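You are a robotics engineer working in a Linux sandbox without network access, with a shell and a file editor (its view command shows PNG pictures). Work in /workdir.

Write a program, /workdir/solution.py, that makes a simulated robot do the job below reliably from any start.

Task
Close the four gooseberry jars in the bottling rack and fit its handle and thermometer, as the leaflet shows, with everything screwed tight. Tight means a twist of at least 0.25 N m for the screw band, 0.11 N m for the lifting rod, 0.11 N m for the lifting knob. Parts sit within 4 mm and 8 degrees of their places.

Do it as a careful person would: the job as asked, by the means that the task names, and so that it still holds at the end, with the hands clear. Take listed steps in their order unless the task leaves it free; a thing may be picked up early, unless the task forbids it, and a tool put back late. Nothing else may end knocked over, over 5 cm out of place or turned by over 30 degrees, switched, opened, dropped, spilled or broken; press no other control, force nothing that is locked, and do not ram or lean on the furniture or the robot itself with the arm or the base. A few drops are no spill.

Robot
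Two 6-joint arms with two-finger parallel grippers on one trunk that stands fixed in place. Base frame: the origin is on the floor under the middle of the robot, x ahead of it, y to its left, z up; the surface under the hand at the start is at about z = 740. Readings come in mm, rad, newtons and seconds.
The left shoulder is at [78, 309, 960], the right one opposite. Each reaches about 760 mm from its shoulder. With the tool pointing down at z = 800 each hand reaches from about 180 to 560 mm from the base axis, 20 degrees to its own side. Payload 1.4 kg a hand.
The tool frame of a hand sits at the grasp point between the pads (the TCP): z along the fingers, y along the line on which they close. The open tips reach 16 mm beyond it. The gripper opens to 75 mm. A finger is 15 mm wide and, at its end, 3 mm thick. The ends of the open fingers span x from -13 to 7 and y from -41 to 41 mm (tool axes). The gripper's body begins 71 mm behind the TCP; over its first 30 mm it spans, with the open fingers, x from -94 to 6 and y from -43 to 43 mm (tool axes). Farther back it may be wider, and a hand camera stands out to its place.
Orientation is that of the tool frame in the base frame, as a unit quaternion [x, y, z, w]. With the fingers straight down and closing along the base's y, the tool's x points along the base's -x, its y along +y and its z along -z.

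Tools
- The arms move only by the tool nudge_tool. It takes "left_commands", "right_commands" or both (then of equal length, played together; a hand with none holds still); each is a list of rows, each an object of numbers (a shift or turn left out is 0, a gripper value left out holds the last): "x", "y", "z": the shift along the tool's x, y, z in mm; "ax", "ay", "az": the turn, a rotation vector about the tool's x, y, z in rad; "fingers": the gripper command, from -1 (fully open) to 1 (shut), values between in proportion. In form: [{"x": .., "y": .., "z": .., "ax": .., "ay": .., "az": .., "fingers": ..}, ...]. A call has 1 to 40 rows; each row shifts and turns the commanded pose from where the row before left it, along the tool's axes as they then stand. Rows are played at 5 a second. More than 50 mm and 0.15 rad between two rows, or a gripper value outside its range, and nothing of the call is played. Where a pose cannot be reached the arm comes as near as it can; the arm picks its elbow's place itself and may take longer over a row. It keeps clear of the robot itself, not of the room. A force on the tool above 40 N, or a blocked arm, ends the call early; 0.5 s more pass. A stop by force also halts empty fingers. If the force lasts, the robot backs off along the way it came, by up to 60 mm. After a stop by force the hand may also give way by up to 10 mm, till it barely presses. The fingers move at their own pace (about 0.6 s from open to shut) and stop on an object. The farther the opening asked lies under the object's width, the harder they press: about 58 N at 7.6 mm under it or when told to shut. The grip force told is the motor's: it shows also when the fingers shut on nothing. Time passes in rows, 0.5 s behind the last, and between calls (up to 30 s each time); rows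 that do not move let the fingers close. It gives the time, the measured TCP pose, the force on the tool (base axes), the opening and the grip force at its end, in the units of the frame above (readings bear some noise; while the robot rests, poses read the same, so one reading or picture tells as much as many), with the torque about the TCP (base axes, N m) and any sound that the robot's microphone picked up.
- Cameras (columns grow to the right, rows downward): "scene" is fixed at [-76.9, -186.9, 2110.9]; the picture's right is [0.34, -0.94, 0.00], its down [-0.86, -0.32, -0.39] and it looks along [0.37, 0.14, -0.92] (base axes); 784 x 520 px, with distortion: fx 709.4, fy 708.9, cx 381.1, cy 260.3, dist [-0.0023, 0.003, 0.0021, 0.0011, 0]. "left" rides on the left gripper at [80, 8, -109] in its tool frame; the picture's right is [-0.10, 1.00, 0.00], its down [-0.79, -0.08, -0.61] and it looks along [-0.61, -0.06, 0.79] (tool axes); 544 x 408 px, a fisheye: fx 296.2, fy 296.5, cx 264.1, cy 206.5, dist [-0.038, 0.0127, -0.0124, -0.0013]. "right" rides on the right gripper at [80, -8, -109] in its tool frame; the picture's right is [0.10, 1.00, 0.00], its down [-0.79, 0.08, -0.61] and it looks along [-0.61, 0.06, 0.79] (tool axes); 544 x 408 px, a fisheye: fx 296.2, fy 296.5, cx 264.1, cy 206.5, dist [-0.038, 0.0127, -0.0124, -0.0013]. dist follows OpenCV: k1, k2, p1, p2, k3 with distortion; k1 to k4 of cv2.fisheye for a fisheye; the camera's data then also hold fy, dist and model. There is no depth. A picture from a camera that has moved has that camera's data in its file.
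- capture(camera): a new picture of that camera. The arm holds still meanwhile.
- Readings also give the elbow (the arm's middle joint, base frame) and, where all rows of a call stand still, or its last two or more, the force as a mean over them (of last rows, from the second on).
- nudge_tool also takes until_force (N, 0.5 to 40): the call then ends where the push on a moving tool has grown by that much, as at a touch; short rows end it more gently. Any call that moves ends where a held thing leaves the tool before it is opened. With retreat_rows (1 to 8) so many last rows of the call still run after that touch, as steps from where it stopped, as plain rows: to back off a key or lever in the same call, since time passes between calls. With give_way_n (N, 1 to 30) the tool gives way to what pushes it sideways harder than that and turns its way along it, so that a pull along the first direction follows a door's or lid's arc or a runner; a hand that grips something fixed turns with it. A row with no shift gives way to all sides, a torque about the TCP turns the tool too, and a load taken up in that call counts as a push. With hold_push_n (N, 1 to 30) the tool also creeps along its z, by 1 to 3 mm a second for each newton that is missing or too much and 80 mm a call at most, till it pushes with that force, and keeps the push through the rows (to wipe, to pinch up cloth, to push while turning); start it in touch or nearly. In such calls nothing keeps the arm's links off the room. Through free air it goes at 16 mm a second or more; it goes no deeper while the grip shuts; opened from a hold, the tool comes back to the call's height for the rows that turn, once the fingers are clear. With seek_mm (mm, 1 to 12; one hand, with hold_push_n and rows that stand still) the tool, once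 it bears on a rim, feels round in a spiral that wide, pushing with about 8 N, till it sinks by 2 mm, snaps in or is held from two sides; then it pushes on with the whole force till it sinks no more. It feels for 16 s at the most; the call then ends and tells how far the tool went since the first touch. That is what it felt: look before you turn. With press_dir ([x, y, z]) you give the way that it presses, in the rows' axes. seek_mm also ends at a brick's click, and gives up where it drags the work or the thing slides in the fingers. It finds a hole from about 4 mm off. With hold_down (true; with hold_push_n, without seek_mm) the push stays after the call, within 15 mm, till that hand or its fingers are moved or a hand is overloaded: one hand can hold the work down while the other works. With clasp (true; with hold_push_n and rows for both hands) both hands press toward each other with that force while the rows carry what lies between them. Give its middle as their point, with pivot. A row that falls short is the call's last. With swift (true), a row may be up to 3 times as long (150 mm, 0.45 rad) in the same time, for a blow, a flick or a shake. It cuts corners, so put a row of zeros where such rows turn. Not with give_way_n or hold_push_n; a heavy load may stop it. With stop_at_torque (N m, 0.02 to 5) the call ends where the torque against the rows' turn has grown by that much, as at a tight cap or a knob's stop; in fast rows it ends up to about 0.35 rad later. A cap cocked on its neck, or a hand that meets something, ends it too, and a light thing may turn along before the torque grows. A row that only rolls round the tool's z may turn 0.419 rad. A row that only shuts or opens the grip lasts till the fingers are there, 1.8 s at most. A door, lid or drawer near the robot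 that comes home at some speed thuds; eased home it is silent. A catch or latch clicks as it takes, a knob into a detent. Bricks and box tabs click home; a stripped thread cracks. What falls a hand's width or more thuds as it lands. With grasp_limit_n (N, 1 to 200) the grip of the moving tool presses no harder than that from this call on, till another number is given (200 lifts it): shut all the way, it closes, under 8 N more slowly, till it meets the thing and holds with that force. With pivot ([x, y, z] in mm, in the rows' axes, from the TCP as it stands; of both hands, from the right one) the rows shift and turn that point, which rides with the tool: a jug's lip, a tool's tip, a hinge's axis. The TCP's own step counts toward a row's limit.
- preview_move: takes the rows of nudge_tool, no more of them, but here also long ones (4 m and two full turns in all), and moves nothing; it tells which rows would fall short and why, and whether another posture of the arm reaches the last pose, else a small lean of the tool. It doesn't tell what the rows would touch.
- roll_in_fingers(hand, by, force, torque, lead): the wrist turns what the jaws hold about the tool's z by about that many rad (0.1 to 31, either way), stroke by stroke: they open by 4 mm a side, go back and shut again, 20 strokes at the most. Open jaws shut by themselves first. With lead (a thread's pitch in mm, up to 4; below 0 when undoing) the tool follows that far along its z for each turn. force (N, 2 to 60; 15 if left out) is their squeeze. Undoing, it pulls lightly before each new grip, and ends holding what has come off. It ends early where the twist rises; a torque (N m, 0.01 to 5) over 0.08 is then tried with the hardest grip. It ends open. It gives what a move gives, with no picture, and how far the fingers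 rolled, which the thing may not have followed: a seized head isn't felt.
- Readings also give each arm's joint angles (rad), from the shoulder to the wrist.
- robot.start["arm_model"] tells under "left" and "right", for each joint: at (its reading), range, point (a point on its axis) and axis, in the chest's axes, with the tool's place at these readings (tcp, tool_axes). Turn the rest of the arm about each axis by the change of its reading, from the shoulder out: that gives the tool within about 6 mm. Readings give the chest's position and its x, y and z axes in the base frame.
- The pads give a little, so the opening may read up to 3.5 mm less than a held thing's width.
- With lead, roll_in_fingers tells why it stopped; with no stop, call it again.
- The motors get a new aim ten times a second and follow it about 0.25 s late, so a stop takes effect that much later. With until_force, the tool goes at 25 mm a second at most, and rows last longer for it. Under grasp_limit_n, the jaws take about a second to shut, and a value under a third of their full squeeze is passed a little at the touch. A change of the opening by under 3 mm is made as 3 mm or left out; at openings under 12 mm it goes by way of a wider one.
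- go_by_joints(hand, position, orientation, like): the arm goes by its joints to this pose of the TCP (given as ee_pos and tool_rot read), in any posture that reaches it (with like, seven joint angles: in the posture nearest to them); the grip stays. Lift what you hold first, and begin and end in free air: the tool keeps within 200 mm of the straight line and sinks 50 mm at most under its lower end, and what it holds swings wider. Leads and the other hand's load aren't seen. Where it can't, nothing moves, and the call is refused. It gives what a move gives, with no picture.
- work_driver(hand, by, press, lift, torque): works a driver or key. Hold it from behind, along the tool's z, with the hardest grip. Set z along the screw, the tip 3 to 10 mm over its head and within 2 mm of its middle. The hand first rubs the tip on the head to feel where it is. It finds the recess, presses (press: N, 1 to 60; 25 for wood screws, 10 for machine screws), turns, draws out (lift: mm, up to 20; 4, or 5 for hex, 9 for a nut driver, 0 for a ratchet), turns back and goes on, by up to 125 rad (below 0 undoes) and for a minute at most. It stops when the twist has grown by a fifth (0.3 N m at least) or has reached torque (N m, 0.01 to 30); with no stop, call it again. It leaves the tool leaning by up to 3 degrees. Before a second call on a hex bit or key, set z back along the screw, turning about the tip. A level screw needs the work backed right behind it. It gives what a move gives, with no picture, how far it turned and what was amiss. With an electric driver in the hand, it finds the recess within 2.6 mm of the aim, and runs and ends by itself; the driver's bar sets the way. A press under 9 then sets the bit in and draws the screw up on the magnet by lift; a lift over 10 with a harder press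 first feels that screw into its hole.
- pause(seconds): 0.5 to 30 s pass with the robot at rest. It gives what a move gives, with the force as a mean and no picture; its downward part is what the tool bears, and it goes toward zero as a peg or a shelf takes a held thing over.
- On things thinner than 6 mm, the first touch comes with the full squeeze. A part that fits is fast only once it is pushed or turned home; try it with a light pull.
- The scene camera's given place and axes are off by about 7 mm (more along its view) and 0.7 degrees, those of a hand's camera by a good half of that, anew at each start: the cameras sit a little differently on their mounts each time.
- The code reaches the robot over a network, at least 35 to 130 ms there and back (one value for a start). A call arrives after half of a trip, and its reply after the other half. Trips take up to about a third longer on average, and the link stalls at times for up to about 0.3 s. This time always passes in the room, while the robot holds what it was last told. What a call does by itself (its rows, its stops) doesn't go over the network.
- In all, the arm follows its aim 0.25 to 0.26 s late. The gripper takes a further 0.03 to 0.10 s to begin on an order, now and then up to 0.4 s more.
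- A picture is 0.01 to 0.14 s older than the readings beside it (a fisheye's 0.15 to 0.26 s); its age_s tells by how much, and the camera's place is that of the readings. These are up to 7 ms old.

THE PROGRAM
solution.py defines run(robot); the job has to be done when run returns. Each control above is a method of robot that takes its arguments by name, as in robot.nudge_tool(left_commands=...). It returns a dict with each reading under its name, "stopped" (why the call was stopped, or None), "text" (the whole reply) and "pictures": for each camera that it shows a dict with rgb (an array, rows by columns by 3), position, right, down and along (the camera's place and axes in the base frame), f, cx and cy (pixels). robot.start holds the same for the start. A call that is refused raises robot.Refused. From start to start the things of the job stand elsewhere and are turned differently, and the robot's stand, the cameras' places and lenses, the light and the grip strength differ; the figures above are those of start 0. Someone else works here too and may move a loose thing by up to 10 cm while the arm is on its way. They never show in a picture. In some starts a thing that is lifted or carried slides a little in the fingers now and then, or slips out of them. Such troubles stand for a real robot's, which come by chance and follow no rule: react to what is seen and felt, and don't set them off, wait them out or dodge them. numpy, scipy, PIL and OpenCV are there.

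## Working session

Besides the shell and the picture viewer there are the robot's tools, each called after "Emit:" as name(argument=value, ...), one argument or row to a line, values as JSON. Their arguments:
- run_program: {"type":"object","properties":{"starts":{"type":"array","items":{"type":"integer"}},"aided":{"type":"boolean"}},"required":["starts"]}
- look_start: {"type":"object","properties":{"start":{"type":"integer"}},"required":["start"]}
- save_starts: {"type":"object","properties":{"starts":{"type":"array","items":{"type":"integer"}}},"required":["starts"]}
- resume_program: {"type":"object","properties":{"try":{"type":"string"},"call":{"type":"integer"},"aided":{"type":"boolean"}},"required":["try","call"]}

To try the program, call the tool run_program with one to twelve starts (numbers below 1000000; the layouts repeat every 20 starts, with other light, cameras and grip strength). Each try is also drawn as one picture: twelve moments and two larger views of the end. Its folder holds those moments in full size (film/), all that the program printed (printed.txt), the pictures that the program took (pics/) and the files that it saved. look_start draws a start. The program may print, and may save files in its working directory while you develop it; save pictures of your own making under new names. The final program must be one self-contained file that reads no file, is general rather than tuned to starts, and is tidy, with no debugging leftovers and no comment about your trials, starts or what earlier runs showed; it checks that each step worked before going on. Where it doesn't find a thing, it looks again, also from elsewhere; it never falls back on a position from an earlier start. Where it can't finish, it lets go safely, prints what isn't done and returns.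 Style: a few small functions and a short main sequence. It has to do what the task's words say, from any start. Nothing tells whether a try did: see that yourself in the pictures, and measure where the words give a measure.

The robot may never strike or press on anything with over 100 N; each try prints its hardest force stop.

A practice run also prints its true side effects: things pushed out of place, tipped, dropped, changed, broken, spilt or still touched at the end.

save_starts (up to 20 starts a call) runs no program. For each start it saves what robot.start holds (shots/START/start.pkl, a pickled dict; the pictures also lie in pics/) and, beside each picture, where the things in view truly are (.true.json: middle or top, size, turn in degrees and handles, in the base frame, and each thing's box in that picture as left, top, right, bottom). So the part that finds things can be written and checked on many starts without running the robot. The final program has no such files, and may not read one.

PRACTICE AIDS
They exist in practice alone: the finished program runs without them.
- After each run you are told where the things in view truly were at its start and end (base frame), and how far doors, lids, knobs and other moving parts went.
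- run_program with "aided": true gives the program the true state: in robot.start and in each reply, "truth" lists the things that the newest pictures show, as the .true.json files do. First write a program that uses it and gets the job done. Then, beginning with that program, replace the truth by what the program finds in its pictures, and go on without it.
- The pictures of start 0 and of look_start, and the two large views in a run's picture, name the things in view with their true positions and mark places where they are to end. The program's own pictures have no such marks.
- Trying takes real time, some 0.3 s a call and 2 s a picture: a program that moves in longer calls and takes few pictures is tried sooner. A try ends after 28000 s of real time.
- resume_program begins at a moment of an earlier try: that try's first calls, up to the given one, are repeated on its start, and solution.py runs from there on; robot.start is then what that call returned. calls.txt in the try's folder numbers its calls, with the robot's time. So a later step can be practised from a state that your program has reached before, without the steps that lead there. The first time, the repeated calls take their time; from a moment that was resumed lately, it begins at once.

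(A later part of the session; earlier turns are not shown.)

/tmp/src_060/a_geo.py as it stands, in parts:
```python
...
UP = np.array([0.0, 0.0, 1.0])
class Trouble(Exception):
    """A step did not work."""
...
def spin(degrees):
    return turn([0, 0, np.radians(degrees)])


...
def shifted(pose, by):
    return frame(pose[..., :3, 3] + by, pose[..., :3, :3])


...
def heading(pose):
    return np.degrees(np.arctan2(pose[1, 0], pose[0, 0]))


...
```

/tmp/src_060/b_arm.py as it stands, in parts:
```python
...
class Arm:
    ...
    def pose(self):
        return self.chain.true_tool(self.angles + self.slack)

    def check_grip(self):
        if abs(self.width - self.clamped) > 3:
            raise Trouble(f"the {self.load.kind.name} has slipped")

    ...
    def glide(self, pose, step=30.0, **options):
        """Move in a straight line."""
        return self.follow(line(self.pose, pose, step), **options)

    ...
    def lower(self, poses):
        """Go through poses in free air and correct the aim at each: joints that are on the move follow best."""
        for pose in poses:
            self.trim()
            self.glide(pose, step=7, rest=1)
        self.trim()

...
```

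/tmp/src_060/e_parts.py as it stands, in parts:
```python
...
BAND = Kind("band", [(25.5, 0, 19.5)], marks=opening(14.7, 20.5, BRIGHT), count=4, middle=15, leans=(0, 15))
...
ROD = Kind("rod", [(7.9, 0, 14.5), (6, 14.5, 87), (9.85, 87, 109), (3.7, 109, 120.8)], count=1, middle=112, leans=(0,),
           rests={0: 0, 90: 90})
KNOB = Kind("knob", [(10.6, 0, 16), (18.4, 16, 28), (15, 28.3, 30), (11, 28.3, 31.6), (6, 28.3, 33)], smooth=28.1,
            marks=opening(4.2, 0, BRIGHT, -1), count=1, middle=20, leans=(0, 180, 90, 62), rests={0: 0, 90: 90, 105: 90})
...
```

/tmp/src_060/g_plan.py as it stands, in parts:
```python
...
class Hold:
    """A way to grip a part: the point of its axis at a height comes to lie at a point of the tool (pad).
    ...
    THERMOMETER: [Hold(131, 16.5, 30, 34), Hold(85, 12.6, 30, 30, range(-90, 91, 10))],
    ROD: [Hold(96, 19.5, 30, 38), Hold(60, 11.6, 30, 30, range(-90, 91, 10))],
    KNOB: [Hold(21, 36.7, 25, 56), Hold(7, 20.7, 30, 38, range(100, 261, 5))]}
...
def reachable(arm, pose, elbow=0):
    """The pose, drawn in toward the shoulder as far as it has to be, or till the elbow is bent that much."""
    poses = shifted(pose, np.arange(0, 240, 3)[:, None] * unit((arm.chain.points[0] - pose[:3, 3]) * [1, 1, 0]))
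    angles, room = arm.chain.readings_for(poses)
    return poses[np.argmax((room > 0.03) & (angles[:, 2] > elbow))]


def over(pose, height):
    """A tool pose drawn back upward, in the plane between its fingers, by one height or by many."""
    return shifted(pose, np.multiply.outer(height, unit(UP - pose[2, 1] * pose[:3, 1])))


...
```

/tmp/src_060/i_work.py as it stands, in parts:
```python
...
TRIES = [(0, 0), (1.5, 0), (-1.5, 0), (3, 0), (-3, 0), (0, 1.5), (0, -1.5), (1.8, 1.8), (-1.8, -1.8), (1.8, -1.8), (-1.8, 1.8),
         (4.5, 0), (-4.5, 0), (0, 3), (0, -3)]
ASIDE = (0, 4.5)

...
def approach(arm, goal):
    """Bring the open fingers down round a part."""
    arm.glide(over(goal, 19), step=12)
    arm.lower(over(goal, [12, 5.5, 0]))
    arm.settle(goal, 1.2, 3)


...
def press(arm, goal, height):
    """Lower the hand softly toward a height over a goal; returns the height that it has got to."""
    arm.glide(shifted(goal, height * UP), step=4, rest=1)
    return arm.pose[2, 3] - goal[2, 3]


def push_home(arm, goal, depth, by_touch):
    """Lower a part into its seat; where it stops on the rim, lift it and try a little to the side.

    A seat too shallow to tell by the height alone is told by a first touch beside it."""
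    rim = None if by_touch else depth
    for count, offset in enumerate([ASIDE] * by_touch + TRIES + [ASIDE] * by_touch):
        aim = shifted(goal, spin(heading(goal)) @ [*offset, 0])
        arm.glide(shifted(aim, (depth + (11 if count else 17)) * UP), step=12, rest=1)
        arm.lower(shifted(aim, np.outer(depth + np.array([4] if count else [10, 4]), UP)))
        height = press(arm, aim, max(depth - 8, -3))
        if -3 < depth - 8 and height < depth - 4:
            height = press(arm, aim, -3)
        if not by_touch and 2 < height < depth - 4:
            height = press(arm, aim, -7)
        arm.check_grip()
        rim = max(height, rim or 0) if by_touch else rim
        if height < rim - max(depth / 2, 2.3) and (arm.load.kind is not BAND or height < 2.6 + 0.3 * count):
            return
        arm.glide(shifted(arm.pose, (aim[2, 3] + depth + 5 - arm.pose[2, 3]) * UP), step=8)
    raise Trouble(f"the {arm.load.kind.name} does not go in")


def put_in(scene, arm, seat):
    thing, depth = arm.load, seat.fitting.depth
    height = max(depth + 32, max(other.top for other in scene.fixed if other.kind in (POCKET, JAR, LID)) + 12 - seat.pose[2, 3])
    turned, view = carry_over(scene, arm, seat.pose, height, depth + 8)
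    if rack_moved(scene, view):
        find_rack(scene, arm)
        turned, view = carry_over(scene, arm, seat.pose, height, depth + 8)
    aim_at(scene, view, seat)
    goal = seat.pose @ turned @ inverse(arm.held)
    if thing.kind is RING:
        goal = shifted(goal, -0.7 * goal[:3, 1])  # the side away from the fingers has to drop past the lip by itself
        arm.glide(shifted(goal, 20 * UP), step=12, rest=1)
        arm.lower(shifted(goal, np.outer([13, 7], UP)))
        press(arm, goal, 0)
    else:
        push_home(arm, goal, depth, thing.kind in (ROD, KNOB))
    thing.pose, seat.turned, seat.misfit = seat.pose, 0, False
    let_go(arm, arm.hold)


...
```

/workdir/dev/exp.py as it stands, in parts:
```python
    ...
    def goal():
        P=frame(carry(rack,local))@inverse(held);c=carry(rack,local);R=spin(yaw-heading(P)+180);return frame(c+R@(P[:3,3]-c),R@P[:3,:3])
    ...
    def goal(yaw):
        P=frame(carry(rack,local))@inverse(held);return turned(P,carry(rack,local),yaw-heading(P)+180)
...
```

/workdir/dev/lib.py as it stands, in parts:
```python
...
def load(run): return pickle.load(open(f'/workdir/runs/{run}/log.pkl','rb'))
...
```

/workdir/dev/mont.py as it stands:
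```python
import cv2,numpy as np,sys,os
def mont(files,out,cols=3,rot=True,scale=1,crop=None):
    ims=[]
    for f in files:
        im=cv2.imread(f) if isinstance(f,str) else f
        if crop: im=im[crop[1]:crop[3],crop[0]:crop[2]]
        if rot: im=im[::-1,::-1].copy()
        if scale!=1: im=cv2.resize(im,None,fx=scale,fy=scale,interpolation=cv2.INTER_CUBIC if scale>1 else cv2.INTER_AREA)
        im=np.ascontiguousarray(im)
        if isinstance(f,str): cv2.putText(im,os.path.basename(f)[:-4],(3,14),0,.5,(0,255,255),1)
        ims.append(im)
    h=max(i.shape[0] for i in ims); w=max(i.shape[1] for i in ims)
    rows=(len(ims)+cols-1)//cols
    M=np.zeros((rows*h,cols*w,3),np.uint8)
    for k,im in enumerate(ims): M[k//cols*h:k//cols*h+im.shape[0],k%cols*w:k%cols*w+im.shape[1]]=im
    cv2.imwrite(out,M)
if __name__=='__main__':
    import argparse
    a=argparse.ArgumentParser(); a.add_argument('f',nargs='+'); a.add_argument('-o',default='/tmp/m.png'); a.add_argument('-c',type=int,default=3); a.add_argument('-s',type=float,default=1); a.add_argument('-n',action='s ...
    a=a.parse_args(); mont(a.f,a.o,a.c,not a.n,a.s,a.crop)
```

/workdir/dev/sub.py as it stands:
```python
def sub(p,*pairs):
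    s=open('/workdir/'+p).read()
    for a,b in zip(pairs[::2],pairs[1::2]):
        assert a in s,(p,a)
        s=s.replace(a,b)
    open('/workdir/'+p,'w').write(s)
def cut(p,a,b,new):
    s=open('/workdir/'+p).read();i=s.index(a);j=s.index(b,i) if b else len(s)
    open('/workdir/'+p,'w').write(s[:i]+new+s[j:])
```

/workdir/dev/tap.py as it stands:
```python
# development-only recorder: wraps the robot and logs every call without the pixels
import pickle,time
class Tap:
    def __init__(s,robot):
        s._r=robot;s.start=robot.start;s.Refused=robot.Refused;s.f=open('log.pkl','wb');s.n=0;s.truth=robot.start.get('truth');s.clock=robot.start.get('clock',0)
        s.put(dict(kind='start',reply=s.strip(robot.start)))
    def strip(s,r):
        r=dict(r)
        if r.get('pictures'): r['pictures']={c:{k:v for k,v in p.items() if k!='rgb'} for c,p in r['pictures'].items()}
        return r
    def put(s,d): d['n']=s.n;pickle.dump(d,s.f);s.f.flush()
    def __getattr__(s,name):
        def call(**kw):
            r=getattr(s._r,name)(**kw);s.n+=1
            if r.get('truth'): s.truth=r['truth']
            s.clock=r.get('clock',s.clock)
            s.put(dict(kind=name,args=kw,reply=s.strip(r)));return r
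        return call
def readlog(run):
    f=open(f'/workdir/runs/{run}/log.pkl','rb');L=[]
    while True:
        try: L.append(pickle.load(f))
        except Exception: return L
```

```bash
cd /workdir; ls runs | tail -12; for s in 20 21 22 28 34 53; do echo "--- $s"; awk '/== rod/{f=1} /== knob/{f=0} f' runs/060*start$s*/trace.txt | head -16 | cut -c1-190; done
```

```text
059_start36
059_start53
060_start20
060_start21
060_start22
060_start23
060_start28
060_start32
060_start34
060_start37
060_start39
060_start53
--- 20
 935  1684 == rod cpu 316
 939  1692 inspect rod l [361.  238.8 750.2] lean 0.0 yaw 0 moved [ 1.4 -1.4 -0.6] score 0.37 elbow 1.77 1.78 
 939  1692   leg l hold 0 cost 0.8 to [440.3 -71.4 767. ]
 941  1695   refine [-0.  -0.1  0.4][-0. -0.  0.] score 0.26 share 0.70 
 941  1695   refine [ 0.1 -0.1  0. ][-0.  0.  0.] score 0.26 share 0.73 
 945  1700   at l pitch 25 [ 0.2 -0.6 -0.9][-0.1  0.1 -0. ] F [-0.8 -0.4 -0.4]
 947  1702   load w 19.1 pad [-0.7  0.1  9.3] [-0.6  0.1 -0.3][-0.2  0.1  0.1] share 0.69 
 951  1709   load w 19.1 pad [-1.   0.1  9.3] [-0.3 -0.  -0. ][-0.1  0.3  0. ] share 0.58 
 951  1709   rack [ 1.3 -2.1 -0.2][ 0.   0.  -0.1] share 1.00 count 71
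 951  1709   aim [441.7 -73.7 766.3] [ 1.4 -2.3 -0.7] share 1.00
 955  1716    press -2 from [-0.1 -0.5  8.4] to [ 0.7 -0.6  5.6] F [ 1.8 -1.   1.8] w 19.1
 959  1721    press -2 from [ 1.5  0.5 12.5] to [ 3.2 -0.9  5.1] F [ 0.6 -2.1  1.6] w 19.1
 963  1725    press -2 from [0.2 0.4 9.7] to [ 1.4 -1.1  3.4] F [-1.5  2.3 -1.6] w 19.1
 967  1730    press -2 from [ 0.2 -0.7  9.9] to [ 1.1 -1.5  5.5] F [ 1.5 -0.9  0.8] w 19.1
 971  1735    press -2 from [ 0.  -0.5 12.5] to [ 1.1 -1.2  4.1] F [ 0.8 -0.5 -1.3] w 19.1
 975  1740    press -2 from [-0.2  0.2 11.1] to [-0.1 -0.2  4.7] F [-0.8 -0.8  3.3] w 19.1
--- 21
 974  1625 == rod cpu 227
 978  1632 inspect rod l [362.7 283.8 750.2] lean 0.0 yaw 0 moved [ 1.4  0.2 -0.8] score 0.36 elbow 1.83 1.81 
 978  1632   leg l hold 0 cost 0.5 to [435.7 -58.8 767. ]
 980  1635   refine [-0.  -0.2  0.1][0. 0. 0.] score 0.19 share 0.53 
 980  1635   refine [-0.6 -0.9 -0.2][ 0. -0.  0.] score 0.21 share 0.61 
 985  1641   at l pitch 20 [ 0.8  0.4 -0.3][0.  0.1 0. ] F [-0.6 -0.8  0.3]
 987  1643   load w 19.2 pad [-0.1  0.   8.9] [-0.6  0.  -0.2][-0.1 -0.2  0. ] share 0.63 
 991  1651   load w 19.2 pad [-0.4 -0.   8.6] [-0.3 -0.  -0.3][ 0.1 -0.  -0. ] share 0.67 
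 991  1651   rack [2.2 0.7 0. ][-0.   0.   0.2] share 1.00 count 77
 991  1651   aim [437.9 -58.1 767. ] [2.3 0.7 0. ] share 1.00
 995  1658    press -2 from [-0.4  1.2  9.5] to [0.8 0.  8.3] F [-1.7  0.1  3.4] w 19.2
 999  1663    press -2 from [ 0.8  0.  10.8] to [0.7 0.1 8.6] F [ 0.5 -1.5  3.6] w 19.2
1003  1667    press -2 from [-0.5 -0.3  9.3] to [ 0.4 -1.1  8.7] F [ 1.  -0.7  2.4] w 19.2
1007  1672    press -2 from [-0.3  0.3  9. ] to [0.1 1.3 8.6] F [-1.1  0.7  2.5] w 19.2
1011  1676    press -2 from [0.4 1.  9.4] to [-0.3  0.8  9.1] F [ 1.8 -0.3  3.8] w 19.2
1015  1681    press -2 from [-0.1 -0.9 13.5] to [-2.1  0.7  2.6] F [ 2.2 -1.6  3.1] w 19.2
--- 22
1034  1769 == rod cpu 297
1039  1784 inspect rod r [458.1 132.9 755.7] lean 6.5 yaw 0 moved [-12.9  -6.2   4.9] score 0.29 elbow 1.19 1.06 
1039  1784   leg r hold 0 cost 0.9 to [ 491.6 -176.7  767. ]
1041  1787   refine [ 0.2 -0.2  0.2][0.2 0.  0. ] score 0.14 share 0.57 
1041  1787   refine [ 0.3  0.2 -0.1][ 0. -0.  0.] score 0.15 share 0.61 
1048  1795   at r pitch 25 [-0.3 -0.2 -2.6][-0.1  0.5 -0.3] F [-0.5 -0.3 -0.6]
1050  1797   load w 19.0 pad [-0.8 -0.4  9.5] [-0.5 -0.4 -0.1][ 0.2 -0.2 -0.1] share 0.57 
1054  1802   load w 19.0 pad [-1.  -0.4  9.5] [-0.2 -0.  -0. ][ 0.  -0.1 -0. ] share 0.47 
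1054  1802   rack [-0.7 -1.3 -0. ][ 0. -0. -0.] share 0.86 count 50
1054  1802   aim [ 490.8 -178.1  767.3] [-0.8 -1.4  0.3] share 0.93
1058  1808    press -2 from [-0.2 -0.7 10.3] to [5.3 1.6 8.9] F [1.  0.  3.6] w 19.0
1062  1812    press -2 from [0.2 1.6 9.9] to [3.6 2.6 9.3] F [-2.6  0.   3.5] w 19.0
1066  1817    press -2 from [ 0.8 -0.6 10.3] to [-0.1  0.1 -1.9] F [-0.1 -0.7 -0.5] w 19.0
1067  1818    press -3 from [-0.1  0.1 -1.9] to [-0.2  0.1 -2.1] F [ 0.   0.  -0.7] w 19.0
1070  1822   stroke r pitch 5 n 24
1075  1831   seated 0.00 [ 0.3  0.2 -0. ] 
--- 28
 815  1412 == rod cpu 216
 819  1420 inspect rod l [359.8 234.3 750. ] lean 0.0 yaw 0 moved [ 0.1 -0.9  0.6] score 0.37 elbow 1.75 1.88 
 819  1420   leg l hold 0 cost 0.8 to [431.8 -98.4 767. ]
 821  1423   refine [-0.  -0.1 -0.3][ 0. -0.  0.] score 0.27 share 0.75 
 821  1423   refine [-0.1 -0.  -0.1][ 0. -0.  0.] score 0.28 share 0.73 
 825  1428   at l pitch 25 [ 0.1 -0.5  0.7][ 0.  -0.2 -0. ] F [-0.1 -0.2  1.4]
 827  1429   load w 19.0 pad [-0.2  0.3  9.8] [-0.6  0.3 -0.2][-0.4  0.1  0.2] share 0.70 
 831  1437   load w 19.0 pad [-0.4  0.3  9.9] [-0.2  0.   0.1][ 0.   0.1 -0. ] share 0.64 
 831  1437   rack [ 0.4  1.1 -0.4][0.  0.  0.2] share 0.98 count 59
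 831  1437   aim [432.5 -97.7 765.6] [ 0.8  0.7 -1.4] share 0.98
 835  1444    press -2 from [-0.4  2.   7.9] to [ 4.3 -3.7  6.5] F [ 3.  -2.1  2.6] w 19.0
 839  1448    press -2 from [-1.7 -0.2  8.5] to [ 1.1 -2.   7.3] F [ 1.  -2.2  3.1] w 19.0
 843  1452    press -2 from [ 1.2 -0.7 11.4] to [-0.5  1.1 -2.1] F [-0.7  1.  -1.6] w 19.0
 844  1453    press -3 from [-0.5  1.1 -2.1] to [-0.2  0.6 -2.2] F [-0.2  1.5 -1. ] w 19.0
 847  1457   stroke r pitch 5 n 25
 853  1472   seated 0.00 [-0.9 -1.3  0.1] 
--- 34
 877  1490 == rod cpu 217
 881  1496 inspect rod r [455.5 126.1 754.2] lean 3.1 yaw 0 moved [-0.4 -4.4  4.4] score 0.25 elbow 1.11 1.04 
 881  1496   leg r hold 0 cost 1.4 to [ 535.9 -173.4  767. ]
 883  1499   refine [ 0.5  0.4 -0.6][-0.6  0.7  0. ] score 0.04 share 0.42 
 883  1499   refine [-0.7  1.2  0.2][ 0.  0. -0.] score 0.10 share 0.32 
 887  1504   at r pitch 35 [ 0.5  0.4 -0.1][-0.3  0.1  0. ] F [ 2.   0.1 -0.3]
 889  1506   load w 19.2 pad [ 1.  -0.1 10.4] [-0.2 -0.1  0.1][ 0. -0. -0.] share 0.60 
 893  1512   load w 19.2 pad [ 1.2 -0.2 10.7] [ 0.2 -0.   0.2][-0.   0.1  0. ] share 0.54 
 893  1512   rack [-1.8  0.7 -0.2][ 0.  -0.   0.1] share 0.91 count 21
 893  1512   aim [ 534.2 -172.5  766.5] [-1.7  0.8 -0.5] share 0.91
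 897  1518    press -2 from [-3.1 -0.1  8.7] to [-1.2  0.1 -1.9] F [ 0.4 -0.1 -0.7] w 19.2
 898  1519    press -3 from [-1.2  0.1 -1.9] to [-0.6 -0.3 -3.3] F [-1.8  0.3 -0.2] w 19.2
 901  1523   stroke r pitch 15 n 20
 906  1532   seated 0.03 [7.7 3.  0.1] 
 906  1532   strokes 
 906  1532 >>> Trying again: the rod does not seem to sit right.
--- 53
 961  1616 == rod cpu 249
 965  1624 inspect rod l [409.  292.7 749.7] lean 0.0 yaw 0 moved [0.8 0.5 1.1] score 0.35 elbow 1.56 1.68 
 965  1624   leg l hold 0 cost 0.8 to [454.5 -54.6 767. ]
 967  1626   refine [ 0.  -0.3 -0.6][-0. -0.  0.] score 0.20 share 0.68 
 967  1626   refine [-0.2 -0.4 -0.1][ 0. -0.  0.] score 0.27 share 0.76 
 972  1632   at l pitch 25 [ 0.1 -0.4 -1.1][-0.1  0.2 -0.1] F [ 1.6  0.  -0.4]
 974  1633   load w 19.3 pad [ 0.3  0.2 10.7] [-0.4  0.2  0.1][ 0.1  0.  -0.1] share 0.71 
 978  1641   load w 19.3 pad [ 0.   0.2 10.8] [-0.3  0.1  0.1][-0.1 -0.7  0. ] share 0.65 
 978  1641   rack [ 1.3  1.2 -0.1][-0.   0.   0.3] share 0.99 count 60
 978  1641   aim [456.  -53.6 766.3] [ 1.5  1.  -0.7] share 0.99
 982  1647    press -2 from [-0.9  0.9  8.6] to [ 1.2 -0.8  7.7] F [ 1.7 -2.   2.3] w 19.3
 986  1651    press -2 from [ 0.3  1.1 11.1] to [ 2.6 -1.2  7.3] F [ 1.8 -2.6  3.5] w 19.3
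 990  1655    press -2 from [0.2 0.8 9.4] to [ 0.5 -2.2  7.2] F [ 0.2 -0.8  3.3] w 19.3
 994  1660    press -2 from [-0.4  0.2  9.9] to [ 1.8 -1.9  7.3] F [ 2.2 -1.7  2.5] w 19.3
 998  1664    press -2 from [-0.1  0.9 10.1] to [ 0.4 -0.1  1.8] F [ 0.3 -0.2 -1.4] w 19.3
 999  1665    press -3 from [ 0.4 -0.1  1.8] to [ 0.8 -0.5  0.5] F [ 0.  -0.7 -1. ] w 19.3
```

```bash
cd /workdir; cat dev/lib.py; cat build.py; cat /tmp/cfg.py
```

```text
import os
os.environ.setdefault('OMP_NUM_THREADS','1');os.environ.setdefault('OPENBLAS_NUM_THREADS','1')
import glob,pickle,sys,json,time
for _f in sorted(glob.glob('/workdir/src/[a-y]_*.py')): exec(compile(open(_f).read(),_f,'exec'))
cv2.setNumThreads(1)
np.set_printoptions(precision=2,suppress=True,linewidth=200)
from mont import mont
from tap import Tap,readlog
def load(run): return pickle.load(open(f'/workdir/runs/{run}/log.pkl','rb'))
_look=Arm.look
def _look2(self):
    v=_look(self)
    if isinstance(self.robot,Tap):
        v.n=self.robot.n
        self.robot.put(dict(kind='view',side=self.side,pose=v.pose,tool=v.tool,angles=v.angles,width=float(self.width),errors=self.chain.errors,mount=self.chain.true_mount(),tag=getattr(self.robot,'tag','') if 'tag' in self.robot.__dict__ else ''))
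    return v
Arm.look=_look2
def picfiles(run):
    return [f for f in sorted(glob.glob(f'/workdir/runs/{run}/pics/*.png'),key=lambda f:int(os.path.basename(f).split('_')[0])) if not os.path.basename(f).startswith('000')]
def views(run,L=None,only=None):
    L=L or readlog(run);out=[];files=picfiles(run);k=-1;CH={h:Chain(L[0]['reply'],h) for h in('left','right')}
    ncap=sum(d['kind']=='capture' for d in L);files=files[len(files)-ncap:]
    for i,d in enumerate(L):
        if d['kind']=='capture': k+=1;c=d
        if d['kind']=='view' and (only is None or only(d)):
            p=dict(c['reply']['pictures'][d['side']]);assert d['side'] in files[k],(files[k],d['side'])
            p['rgb']=cv2.imread(files[k])[...,::-1]
            v=View(p,CH[d['side']],d['angles']);v.__dict__.update({k:d[k] for k in('pose','tool','angles','width','errors','tag','n','side','mount')});v.file=files[k];v.raw=p['rgb'];v.truth=c['reply'].get('truth');hide_hand(v,v.width);out.append(v)
    return out
def resumed(robot,run,upto=10**9):
    L=readlog(run);now=robot.start;print('resume keys',[k for k in now if not k.startswith(('left','right'))])
    robot=Tap(robot);robot.start=L[0]['reply'];A={h:Arm(robot,h) for h in('left','right')}
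    robot.f.seek(0);robot.f.truncate();robot.put(L[0])
    for d in L:
        if d['n']>upto: break
        if d['kind']=='view': A[d['side']].chain.errors=d['errors']
    r=robot.pause(seconds=.5)
    for a in A.values(): a.note(r);a.aim=a.read
    return robot,A,L
class Zoom:
    """upright pinhole crop of a view about a 3D point; half = half width in mm at the point"""
    def __init__(s,v,point,half=45,size=560,gamma=1,up=UP):
        point=np.asarray(point,float);z=unit(point-v.eye);x=np.cross(z,up)
        if np.linalg.norm(x)<.15: x=-v.pose[:3,0]-z*(z@-v.pose[:3,0])
        x=unit(x);y=np.cross(z,x);s.R=np.c_[x,y,z];s.eye=v.eye;s.f=size/2/half*np.linalg.norm(point-v.eye);s.c=size/2;s.v=v
        g=np.stack(np.meshgrid(np.arange(size),np.arange(size)),-1)
        px=v.pixels(s.eye+s.rays(g)*100)
        im=cv2.remap(np.ascontiguousarray(v.raw),np.float32(px),None,cv2.INTER_CUBIC)
        if gamma!=1: im=np.uint8(255*(im/255.)**gamma)
        s.im=np.ascontiguousarray(im[...,::-1])
    def rays(s,g):
        g=np.asarray(g,float);return unit(np.concatenate([(g-s.c)/s.f,np.ones(g.shape[:-1]+(1,))],-1))@s.R.T
    def px(s,P):
        l=(np.asarray(P,float)-s.eye)@s.R;return l[...,:2]/l[...,2:]*s.f+s.c
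    def dots(s,P,col=(0,0,255),r=1):
        for p in s.px(np.reshape(P,(-1,3))):
            if np.abs(p).max()<5000: cv2.circle(s.im,tuple(np.round(p*16).astype(int).tolist()),int(r*16),col,-1,cv2.LINE_AA,4)
        return s
    def ring(s,pose,r,z,col=(0,0,255),n=36): return s.dots(carry(pose,compass(n)*r+z*UP),col)
    def text(s,t): cv2.putText(s.im,str(t),(3,14),0,.5,(0,0,255),1);return s
def show(zs,cols=3,out='/tmp/m.png'): mont([z.im if hasattr(z,'im') else z for z in zs],out,cols,False)
def tri(eyes,rays):
    A=sum(np.eye(3)-np.outer(r,r) for r in rays);b=sum((np.eye(3)-np.outer(r,r))@e for e,r in zip(eyes,rays));P=np.linalg.solve(A,b)
    return P,[np.linalg.norm(np.cross(P-e,r)) for e,r in zip(eyes,rays)]
def drawn(v,kind,T,half=40,size=400,gamma=1,centre=None,reach=2):
    z=Zoom(v,carry(T,[0,0,kind.stack[:,1:].mean() if centre is None else centre]),half,size,gamma)
    e=kind.outline(carry(inverse(T),v.eye));e,px,n,w=find_edges(v,T,e,reach);p0=v.pixels(carry(T,e.points));ok=(w>.3)&(np.abs(((px-p0)*n).sum(1))<.8)
    z.dots(carry(T,e.points[ok]),(255,0,0),1.3).dots(carry(T,e.points[~ok]),(0,0,255),1.3);return z
KD={k.name:k for k in KINDS+(POCKET,TUBE,STUD,FLATS)}
def notes(run,what=None,part=None,L=None):
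    return [d for d in L or readlog(run) if d['kind']=='note' and (what is None or d['what']==what) and (part is None or d.get('part')==part)]
def viewmap(run,L=None,ns=None):
    return {v.n:v for v in views(run,L,None if ns is None else (lambda d:d['n'] in ns))}
def track(run,side,L=None):
    """list of (n, rows, aim poses, read pose, reply, args) per nudge of that arm"""
    L=L or readlog(run);rd=lambda r:frame(r[side+'_ee_pos'],Rotation.from_quat(r[side+'_tool_rot']).as_matrix());aim=rd(L[0]['reply']);out=[]
    for d in L:
        if d['kind']=='nudge_tool' and side+'_commands' in d['args']:
            aims=[aim]
            for row in d['args'][side+'_commands']:
                s=[row.get(k,0) for k in ROW_KEYS];aim=aim@frame(s[:3],turn(s[3:]));aims.append(aim)
            r=d['reply'];out.append((d['n'],np.array(aims),rd(r),r,d['args']))
            if r['stopped'] or 'out of reach' in r['text']: aim=rd(r)
    return out
def revive(v):
    if v.rgb is None:
        v.raw=cv2.imread(v.file)[...,::-1];v.rgb=cv2.GaussianBlur(np.float32(v.raw),(0,0),0.6);v.free=np.unpackbits(v.free).reshape(v.rgb.shape[:2]) if v.free.ndim==1 else v.free
    return v
"""build.py [dev]: concatenate src/*.py into solution.py (dev: with the tracing hooks)."""
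import glob,sys
text=''.join(open(f).read() for f in sorted(glob.glob('/workdir/src/[a-y]_*.py')))
if len(sys.argv)>1:
    text+='\n\n'+open('/workdir/dev/tap.py').read()+'\n'+open('/workdir/dev/hooks.py').read()
    for f in sys.argv[2:]: text+='\n'+open(f).read()
open('/workdir/solution.py','w').write(text);print(len(text.split('\n')),'lines')
SKIP={None:('lid','band','thermometer','rod','knob')}
```

```bash
cd /workdir; cat /tmp/a.py; cat dev/sub.py; cat dev/rep.py; python - <<'E'
import pickle,sys
E
for r in runs/059_* runs/060_*; do awk -v r=$r '/== rod/{f=1} /== knob/{f=0} f&&/stroke /{exit} f&&/press/{match($0,/to \[[^]]*\]/); s=s" "substr($0,RSTART+3,RLENGTH-3)} END{print r, s}' $r/trace.txt | tr -s ' ' | cut -c1-260; done
```

```text
from lib import *
np.set_printoptions(precision=1)
D=pickle.load(open('/tmp/rods.pkl','rb'));Z=[]
for x in D:
    if x['part']!='rod': continue
    v=revive(x['view']);K=KD[x['part']];h=HOLDS[K][0].height;own=copy.copy(v);own.pose=v.mount;H=x['held'];pad=carry(H,h*UP)
    depths=np.arange(-6,13);shifts=-np.outer(depths,v.tool[2,:3]*[1,0,1]);sw=np.arange(-9,9.1,1.)
    P=[frame(pad,turn([0,np.radians(a),0])@H[:3,:3])@frame(-h*UP) for a in sw]
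    S=np.array([slide([own],K,p,shifts) for p in P]);i,j=np.unravel_index(S.argmax(),S.shape)
    f=fit_pose([own],shifted(P[i],shifts[j]),K.outline,[.6,.3,.6,.4,2,.4],(4,3,2,2),h*UP)
    print(x['run'],v.n,sw[i],depths[j],f'{S.max():.2f} at0 {S[9,6]:.2f} share {f.share:.2f} foot',(f.pose-H)[:3,3],np.round(100*S[::2,j]).astype(int))
    if x['run'][:3]=='060' and len(Z)<12 and x['run'][-2:] in('34','23','28','22','20','53'): Z.append(drawn(v,K,v.tool@f.pose,85,400,centre=70).text(x['run'][-2:]))
show(Z,4)
def sub(p,*pairs):
    s=open('/workdir/'+p).read()
    for a,b in zip(pairs[::2],pairs[1::2]):
        assert a in s,(p,a)
        s=s.replace(a,b)
    open('/workdir/'+p,'w').write(s)
def cut(p,a,b,new):
    s=open('/workdir/'+p).read();i=s.index(a);j=s.index(b,i) if b else len(s)
    open('/workdir/'+p,'w').write(s[:i]+new+s[j:])
"""rep.py NNN [max lines a start] : short digest of each trace"""
import sys,glob,re
M=int(sys.argv[2]) if len(sys.argv)>2 else 14
for d in sorted(glob.glob(f'/workdir/runs/{sys.argv[1]}_start*'),key=lambda d:int(d.split('start')[1])):
    L=open(d+'/trace.txt').read().split('\n');print('##',d.split('_')[-1],L[-2][:40] if len(L)>1 else '');k='';out=[];seen=set()
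    for l in L:
        m=re.search(r'== (\w+)',l)
        if m: k=m.group(1)
        if re.search(r'>>>|FAIL|STOCK|RACK|sound|!',l) or ('PUT DOWN' in l and k!='ring'):
            if l in seen: continue
            seen.add(l);out.append('  '+k[:4]+' '+re.sub(r'\s+',' ',l).replace('Trying again: ','').replace('; the commanded pose is now the measured one','').replace('[] ','')[:170])
    print('\n'.join(out[:M]+([f'  ...{len(out)-M} more'] if len(out)>M else [])))
runs/059_start20 [-0.1 -0.7 5.3] [ 1.6 -1.5 5. ] [ 1.3 -0.5 5.2] [ 0.8 -0.2 4.7] [ 0.8 -1.2 4.8] [0.2 0.3 4.5] [ 0.6 -1.6 4.2] [-1.3 1.4 2.4] [-0.6 -2.2 4.7] [0.7 0.2 4.4] [ 0.8 -0.8 2.7] [ 0.5 -1.1 4.3] [ 1.6 -0.9 4.6] [-0.1 0.3 -4.4] [ 0.6 -0.2 -8.5] [ 0.1 0
runs/059_start22 [1.6 0.6 8.9] [-0. -0.3 2.9]
runs/059_start26 [-0.6 -1.3 9.1] [-1.6 -1.1 9.4] [1.8 0.4 3.7]
runs/059_start27 [-0.9 0.3 6.6] [-3.2 1.7 6.7] [-0.3 -0.3 7. ] [-1.4 1. 0.5] [-1.5 1.1 0.1]
runs/059_start30 [-3.9 2. 6.1] [-2.9 3.3 5.6] [-3. 2.8 5.9] [-2.8 3.3 5.6] [-4.2 4.4 5.8] [-2.9 2.6 5.7] [-3. 1.6 5.9] [-4.9 2.8 5.1] [-3.8 3.4 5.6] [-3.9 3.9 4.8] [-2.6 2.7 5.6] [-3.8 3. 4.5] [-5.1 4.6 5. ] [ 0.3 -0.1 -1.8] [-4.1 2.6 6.1] [-2.9 2.4 5.8] [-2.8
runs/059_start31 [ 0.9 -1.1 7.3] [ 0.9 -0.6 1.5] [ 0.8 -0.7 0.8]
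runs/059_start34 [-3.5 -0.7 1.4] [-3.7 -0.8 1. ] [1.8 1.3 7.8] [2.2 1. 7.7] [-1.7 -1.2 -2. ] [-2.1 -1.1 -4.3]
runs/059_start35 [-1.6 1.8 5.2] [ 1.3 -0.4 0.1] [ 1. -0.8 -0.4]
runs/059_start36 [2.1 0.4 7.9] [-0.9 -0.5 1.8] [-0.9 -0.6 1.7]
runs/059_start53 [ 2.8 -2. 7.4] [ 0.5 -0.1 1.3] [ 0.5 -0.1 1. ]
runs/060_start20 [ 0.7 -0.6 5.6] [ 3.2 -0.9 5.1] [ 1.4 -1.1 3.4] [ 1.1 -1.5 5.5] [ 1.1 -1.2 4.1] [-0.1 -0.2 4.7] [ 0.4 -1.2 5.3] [ 1.3 -0.2 1.1] [-1.3 0.3 -1. ]
runs/060_start21 [0.8 0. 8.3] [0.7 0.1 8.6] [ 0.4 -1.1 8.7] [0.1 1.3 8.6] [-0.3 0.8 9.1] [-2.1 0.7 2.6]
runs/060_start22 [5.3 1.6 8.9] [3.6 2.6 9.3] [-0.1 0.1 -1.9] [-0.2 0.1 -2.1]
runs/060_start23 [4.2 1.9 8.7] [-0.8 -0.6 2.2]
runs/060_start28 [ 4.3 -3.7 6.5] [ 1.1 -2. 7.3] [-0.5 1.1 -2.1] [-0.2 0.6 -2.2]
runs/060_start32 [-2.2 0.2 7.2] [ 0.5 -0.3 1.2] [ 0.5 -0.2 0.9]
runs/060_start34 [-1.2 0.1 -1.9] [-0.6 -0.3 -3.3]
runs/060_start37 [-1.5 0.7 7.3] [ 0.4 -1.3 1.3] [ 0.4 -1.3 1.2]
runs/060_start39 [-0.3 1.1 5.5] [ 0.7 -0.5 -0.6] [ 0.6 -0.5 -0.5]
runs/060_start53 [ 1.2 -0.8 7.7] [ 2.6 -1.2 7.3] [ 0.5 -2.2 7.2] [ 1.8 -1.9 7.3] [ 0.4 -0.1 1.8] [ 0.8 -0.5 0.5]
```

```bash
cd /workdir; cat > /tmp/a.py <<'E'
from sub import *
cut('src/i_work.py','def push_home','def put_in','''def aims(arm, goal, rim, offsets):
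    """Goals a little to the side of one; for each in turn the part is lifted and brought to just over the rim."""
    for count, offset in enumerate(offsets):
        aim = shifted(goal, spin(heading(goal)) @ [*offset, 0])
        arm.glide(shifted(aim, (rim + (11 if count else 17)) * UP), step=12, rest=1)
        arm.lower(shifted(aim, np.outer(rim + np.array([4] if count else [10, 4]), UP)))
        yield aim
        arm.glide(shifted(arm.pose, (aim[2, 3] + rim + 5 - arm.pose[2, 3]) * UP), step=8)
        arm.check_grip()
    raise Trouble(f"the {arm.load.kind.name} does not go in")


def push_home(arm, goal, depth):
    """Lower a part into its seat; where it stops on the rim, try a little to the side."""
    for count, aim in enumerate(aims(arm, goal, depth, TRIES)):
        height = press(arm, aim, max(depth - 8, -3))
        if height < depth - 4:
            height = press(arm, aim, -3)
        if 2 < height < depth - 4:
            height = press(arm, aim, -7)
        if height < (2.6 + 0.3 * count if arm.load.kind is BAND else depth / 2):
            return


def touch(arm, goal, start):
    """Lower the hand in small steps till it stops sinking; returns its height over a goal."""
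    height = np.inf
    for aim in np.arange(start, -10, -2.5):
        last, height = height, press(arm, goal, aim)
        if height > max(last - 1, aim + 2.5):
            break
    return height


def feel_home(arm, goal, depth):
    """Set a part on a stud: it is on where it stops by about a depth lower than on the stud's top, which is felt first."""
    top = depth - 3
    for aim in aims(arm, goal, depth + 2, [ASIDE, *TRIES, ASIDE]):
        height = touch(arm, aim, depth + 3)
        top = max(top, height)
        if height < top - 1.5:
            height = press(arm, aim, top - depth - 7)
        if height < top - depth - 3:
            raise Trouble(f"the {arm.load.kind.name} has gone down beside the stud")
        if height < top - max(depth / 2, 2.3):
            return


''')
sub('src/i_work.py','''        push_home(arm, goal, depth, thing.kind in (ROD, KNOB))
''','''        (feel_home if thing.kind in (ROD, KNOB) else push_home)(arm, goal, depth)
    arm.check_grip()
''','ASIDE = (0, 4.5)','ASIDE = (0, 4)',
'''    arm.lower(over(goal, [12, 5.5, 0]))
    arm.settle''','''    for height in (12, 5.5, 0):
        arm.lower([over(goal, height)])
        if arm.pose[2, 3] > over(goal, height)[2, 3] + 6.5:
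            arm.glide(reachable(arm, over(arm.pose, 30)), step=15, rest=1)
            raise Trouble(f"the {arm.side} hand has met something on its way down")
    arm.settle''')
sub('src/g_plan.py','ROD: [Hold(96, 19.5, 30, 38)','ROD: [Hold(96, 19.5, 200, 38)')
E
dev/py /tmp/a.py; grep -n "def lower" -A 8 src/b_arm.py; cat dev/tap.py | head -40
```

```text
236:    def lower(self, poses):
237-        """Go through poses in free air and correct the aim at each: joints that are on the move follow best."""
238-        for pose in poses:
239-            self.trim()
240-            self.glide(pose, step=7, rest=1)
241-        self.trim()
242-
243-    def shape(self, width=OPEN):
244-        """Points over the hand and what it holds."""
# development-only recorder: wraps the robot and logs every call without the pixels
import pickle,time
class Tap:
    def __init__(s,robot):
        s._r=robot;s.start=robot.start;s.Refused=robot.Refused;s.f=open('log.pkl','wb');s.n=0;s.truth=robot.start.get('truth');s.clock=robot.start.get('clock',0)
        s.put(dict(kind='start',reply=s.strip(robot.start)))
    def strip(s,r):
        r=dict(r)
        if r.get('pictures'): r['pictures']={c:{k:v for k,v in p.items() if k!='rgb'} for c,p in r['pictures'].items()}
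        return r
    def put(s,d): d['n']=s.n;pickle.dump(d,s.f);s.f.flush()
    def __getattr__(s,name):
        def call(**kw):
            r=getattr(s._r,name)(**kw);s.n+=1
            if r.get('truth'): s.truth=r['truth']
            s.clock=r.get('clock',s.clock)
            s.put(dict(kind=name,args=kw,reply=s.strip(r)));return r
        return call
def readlog(run):
    f=open(f'/workdir/runs/{run}/log.pkl','rb');L=[]
    while True:
        try: L.append(pickle.load(f))
        except Exception: return L
```

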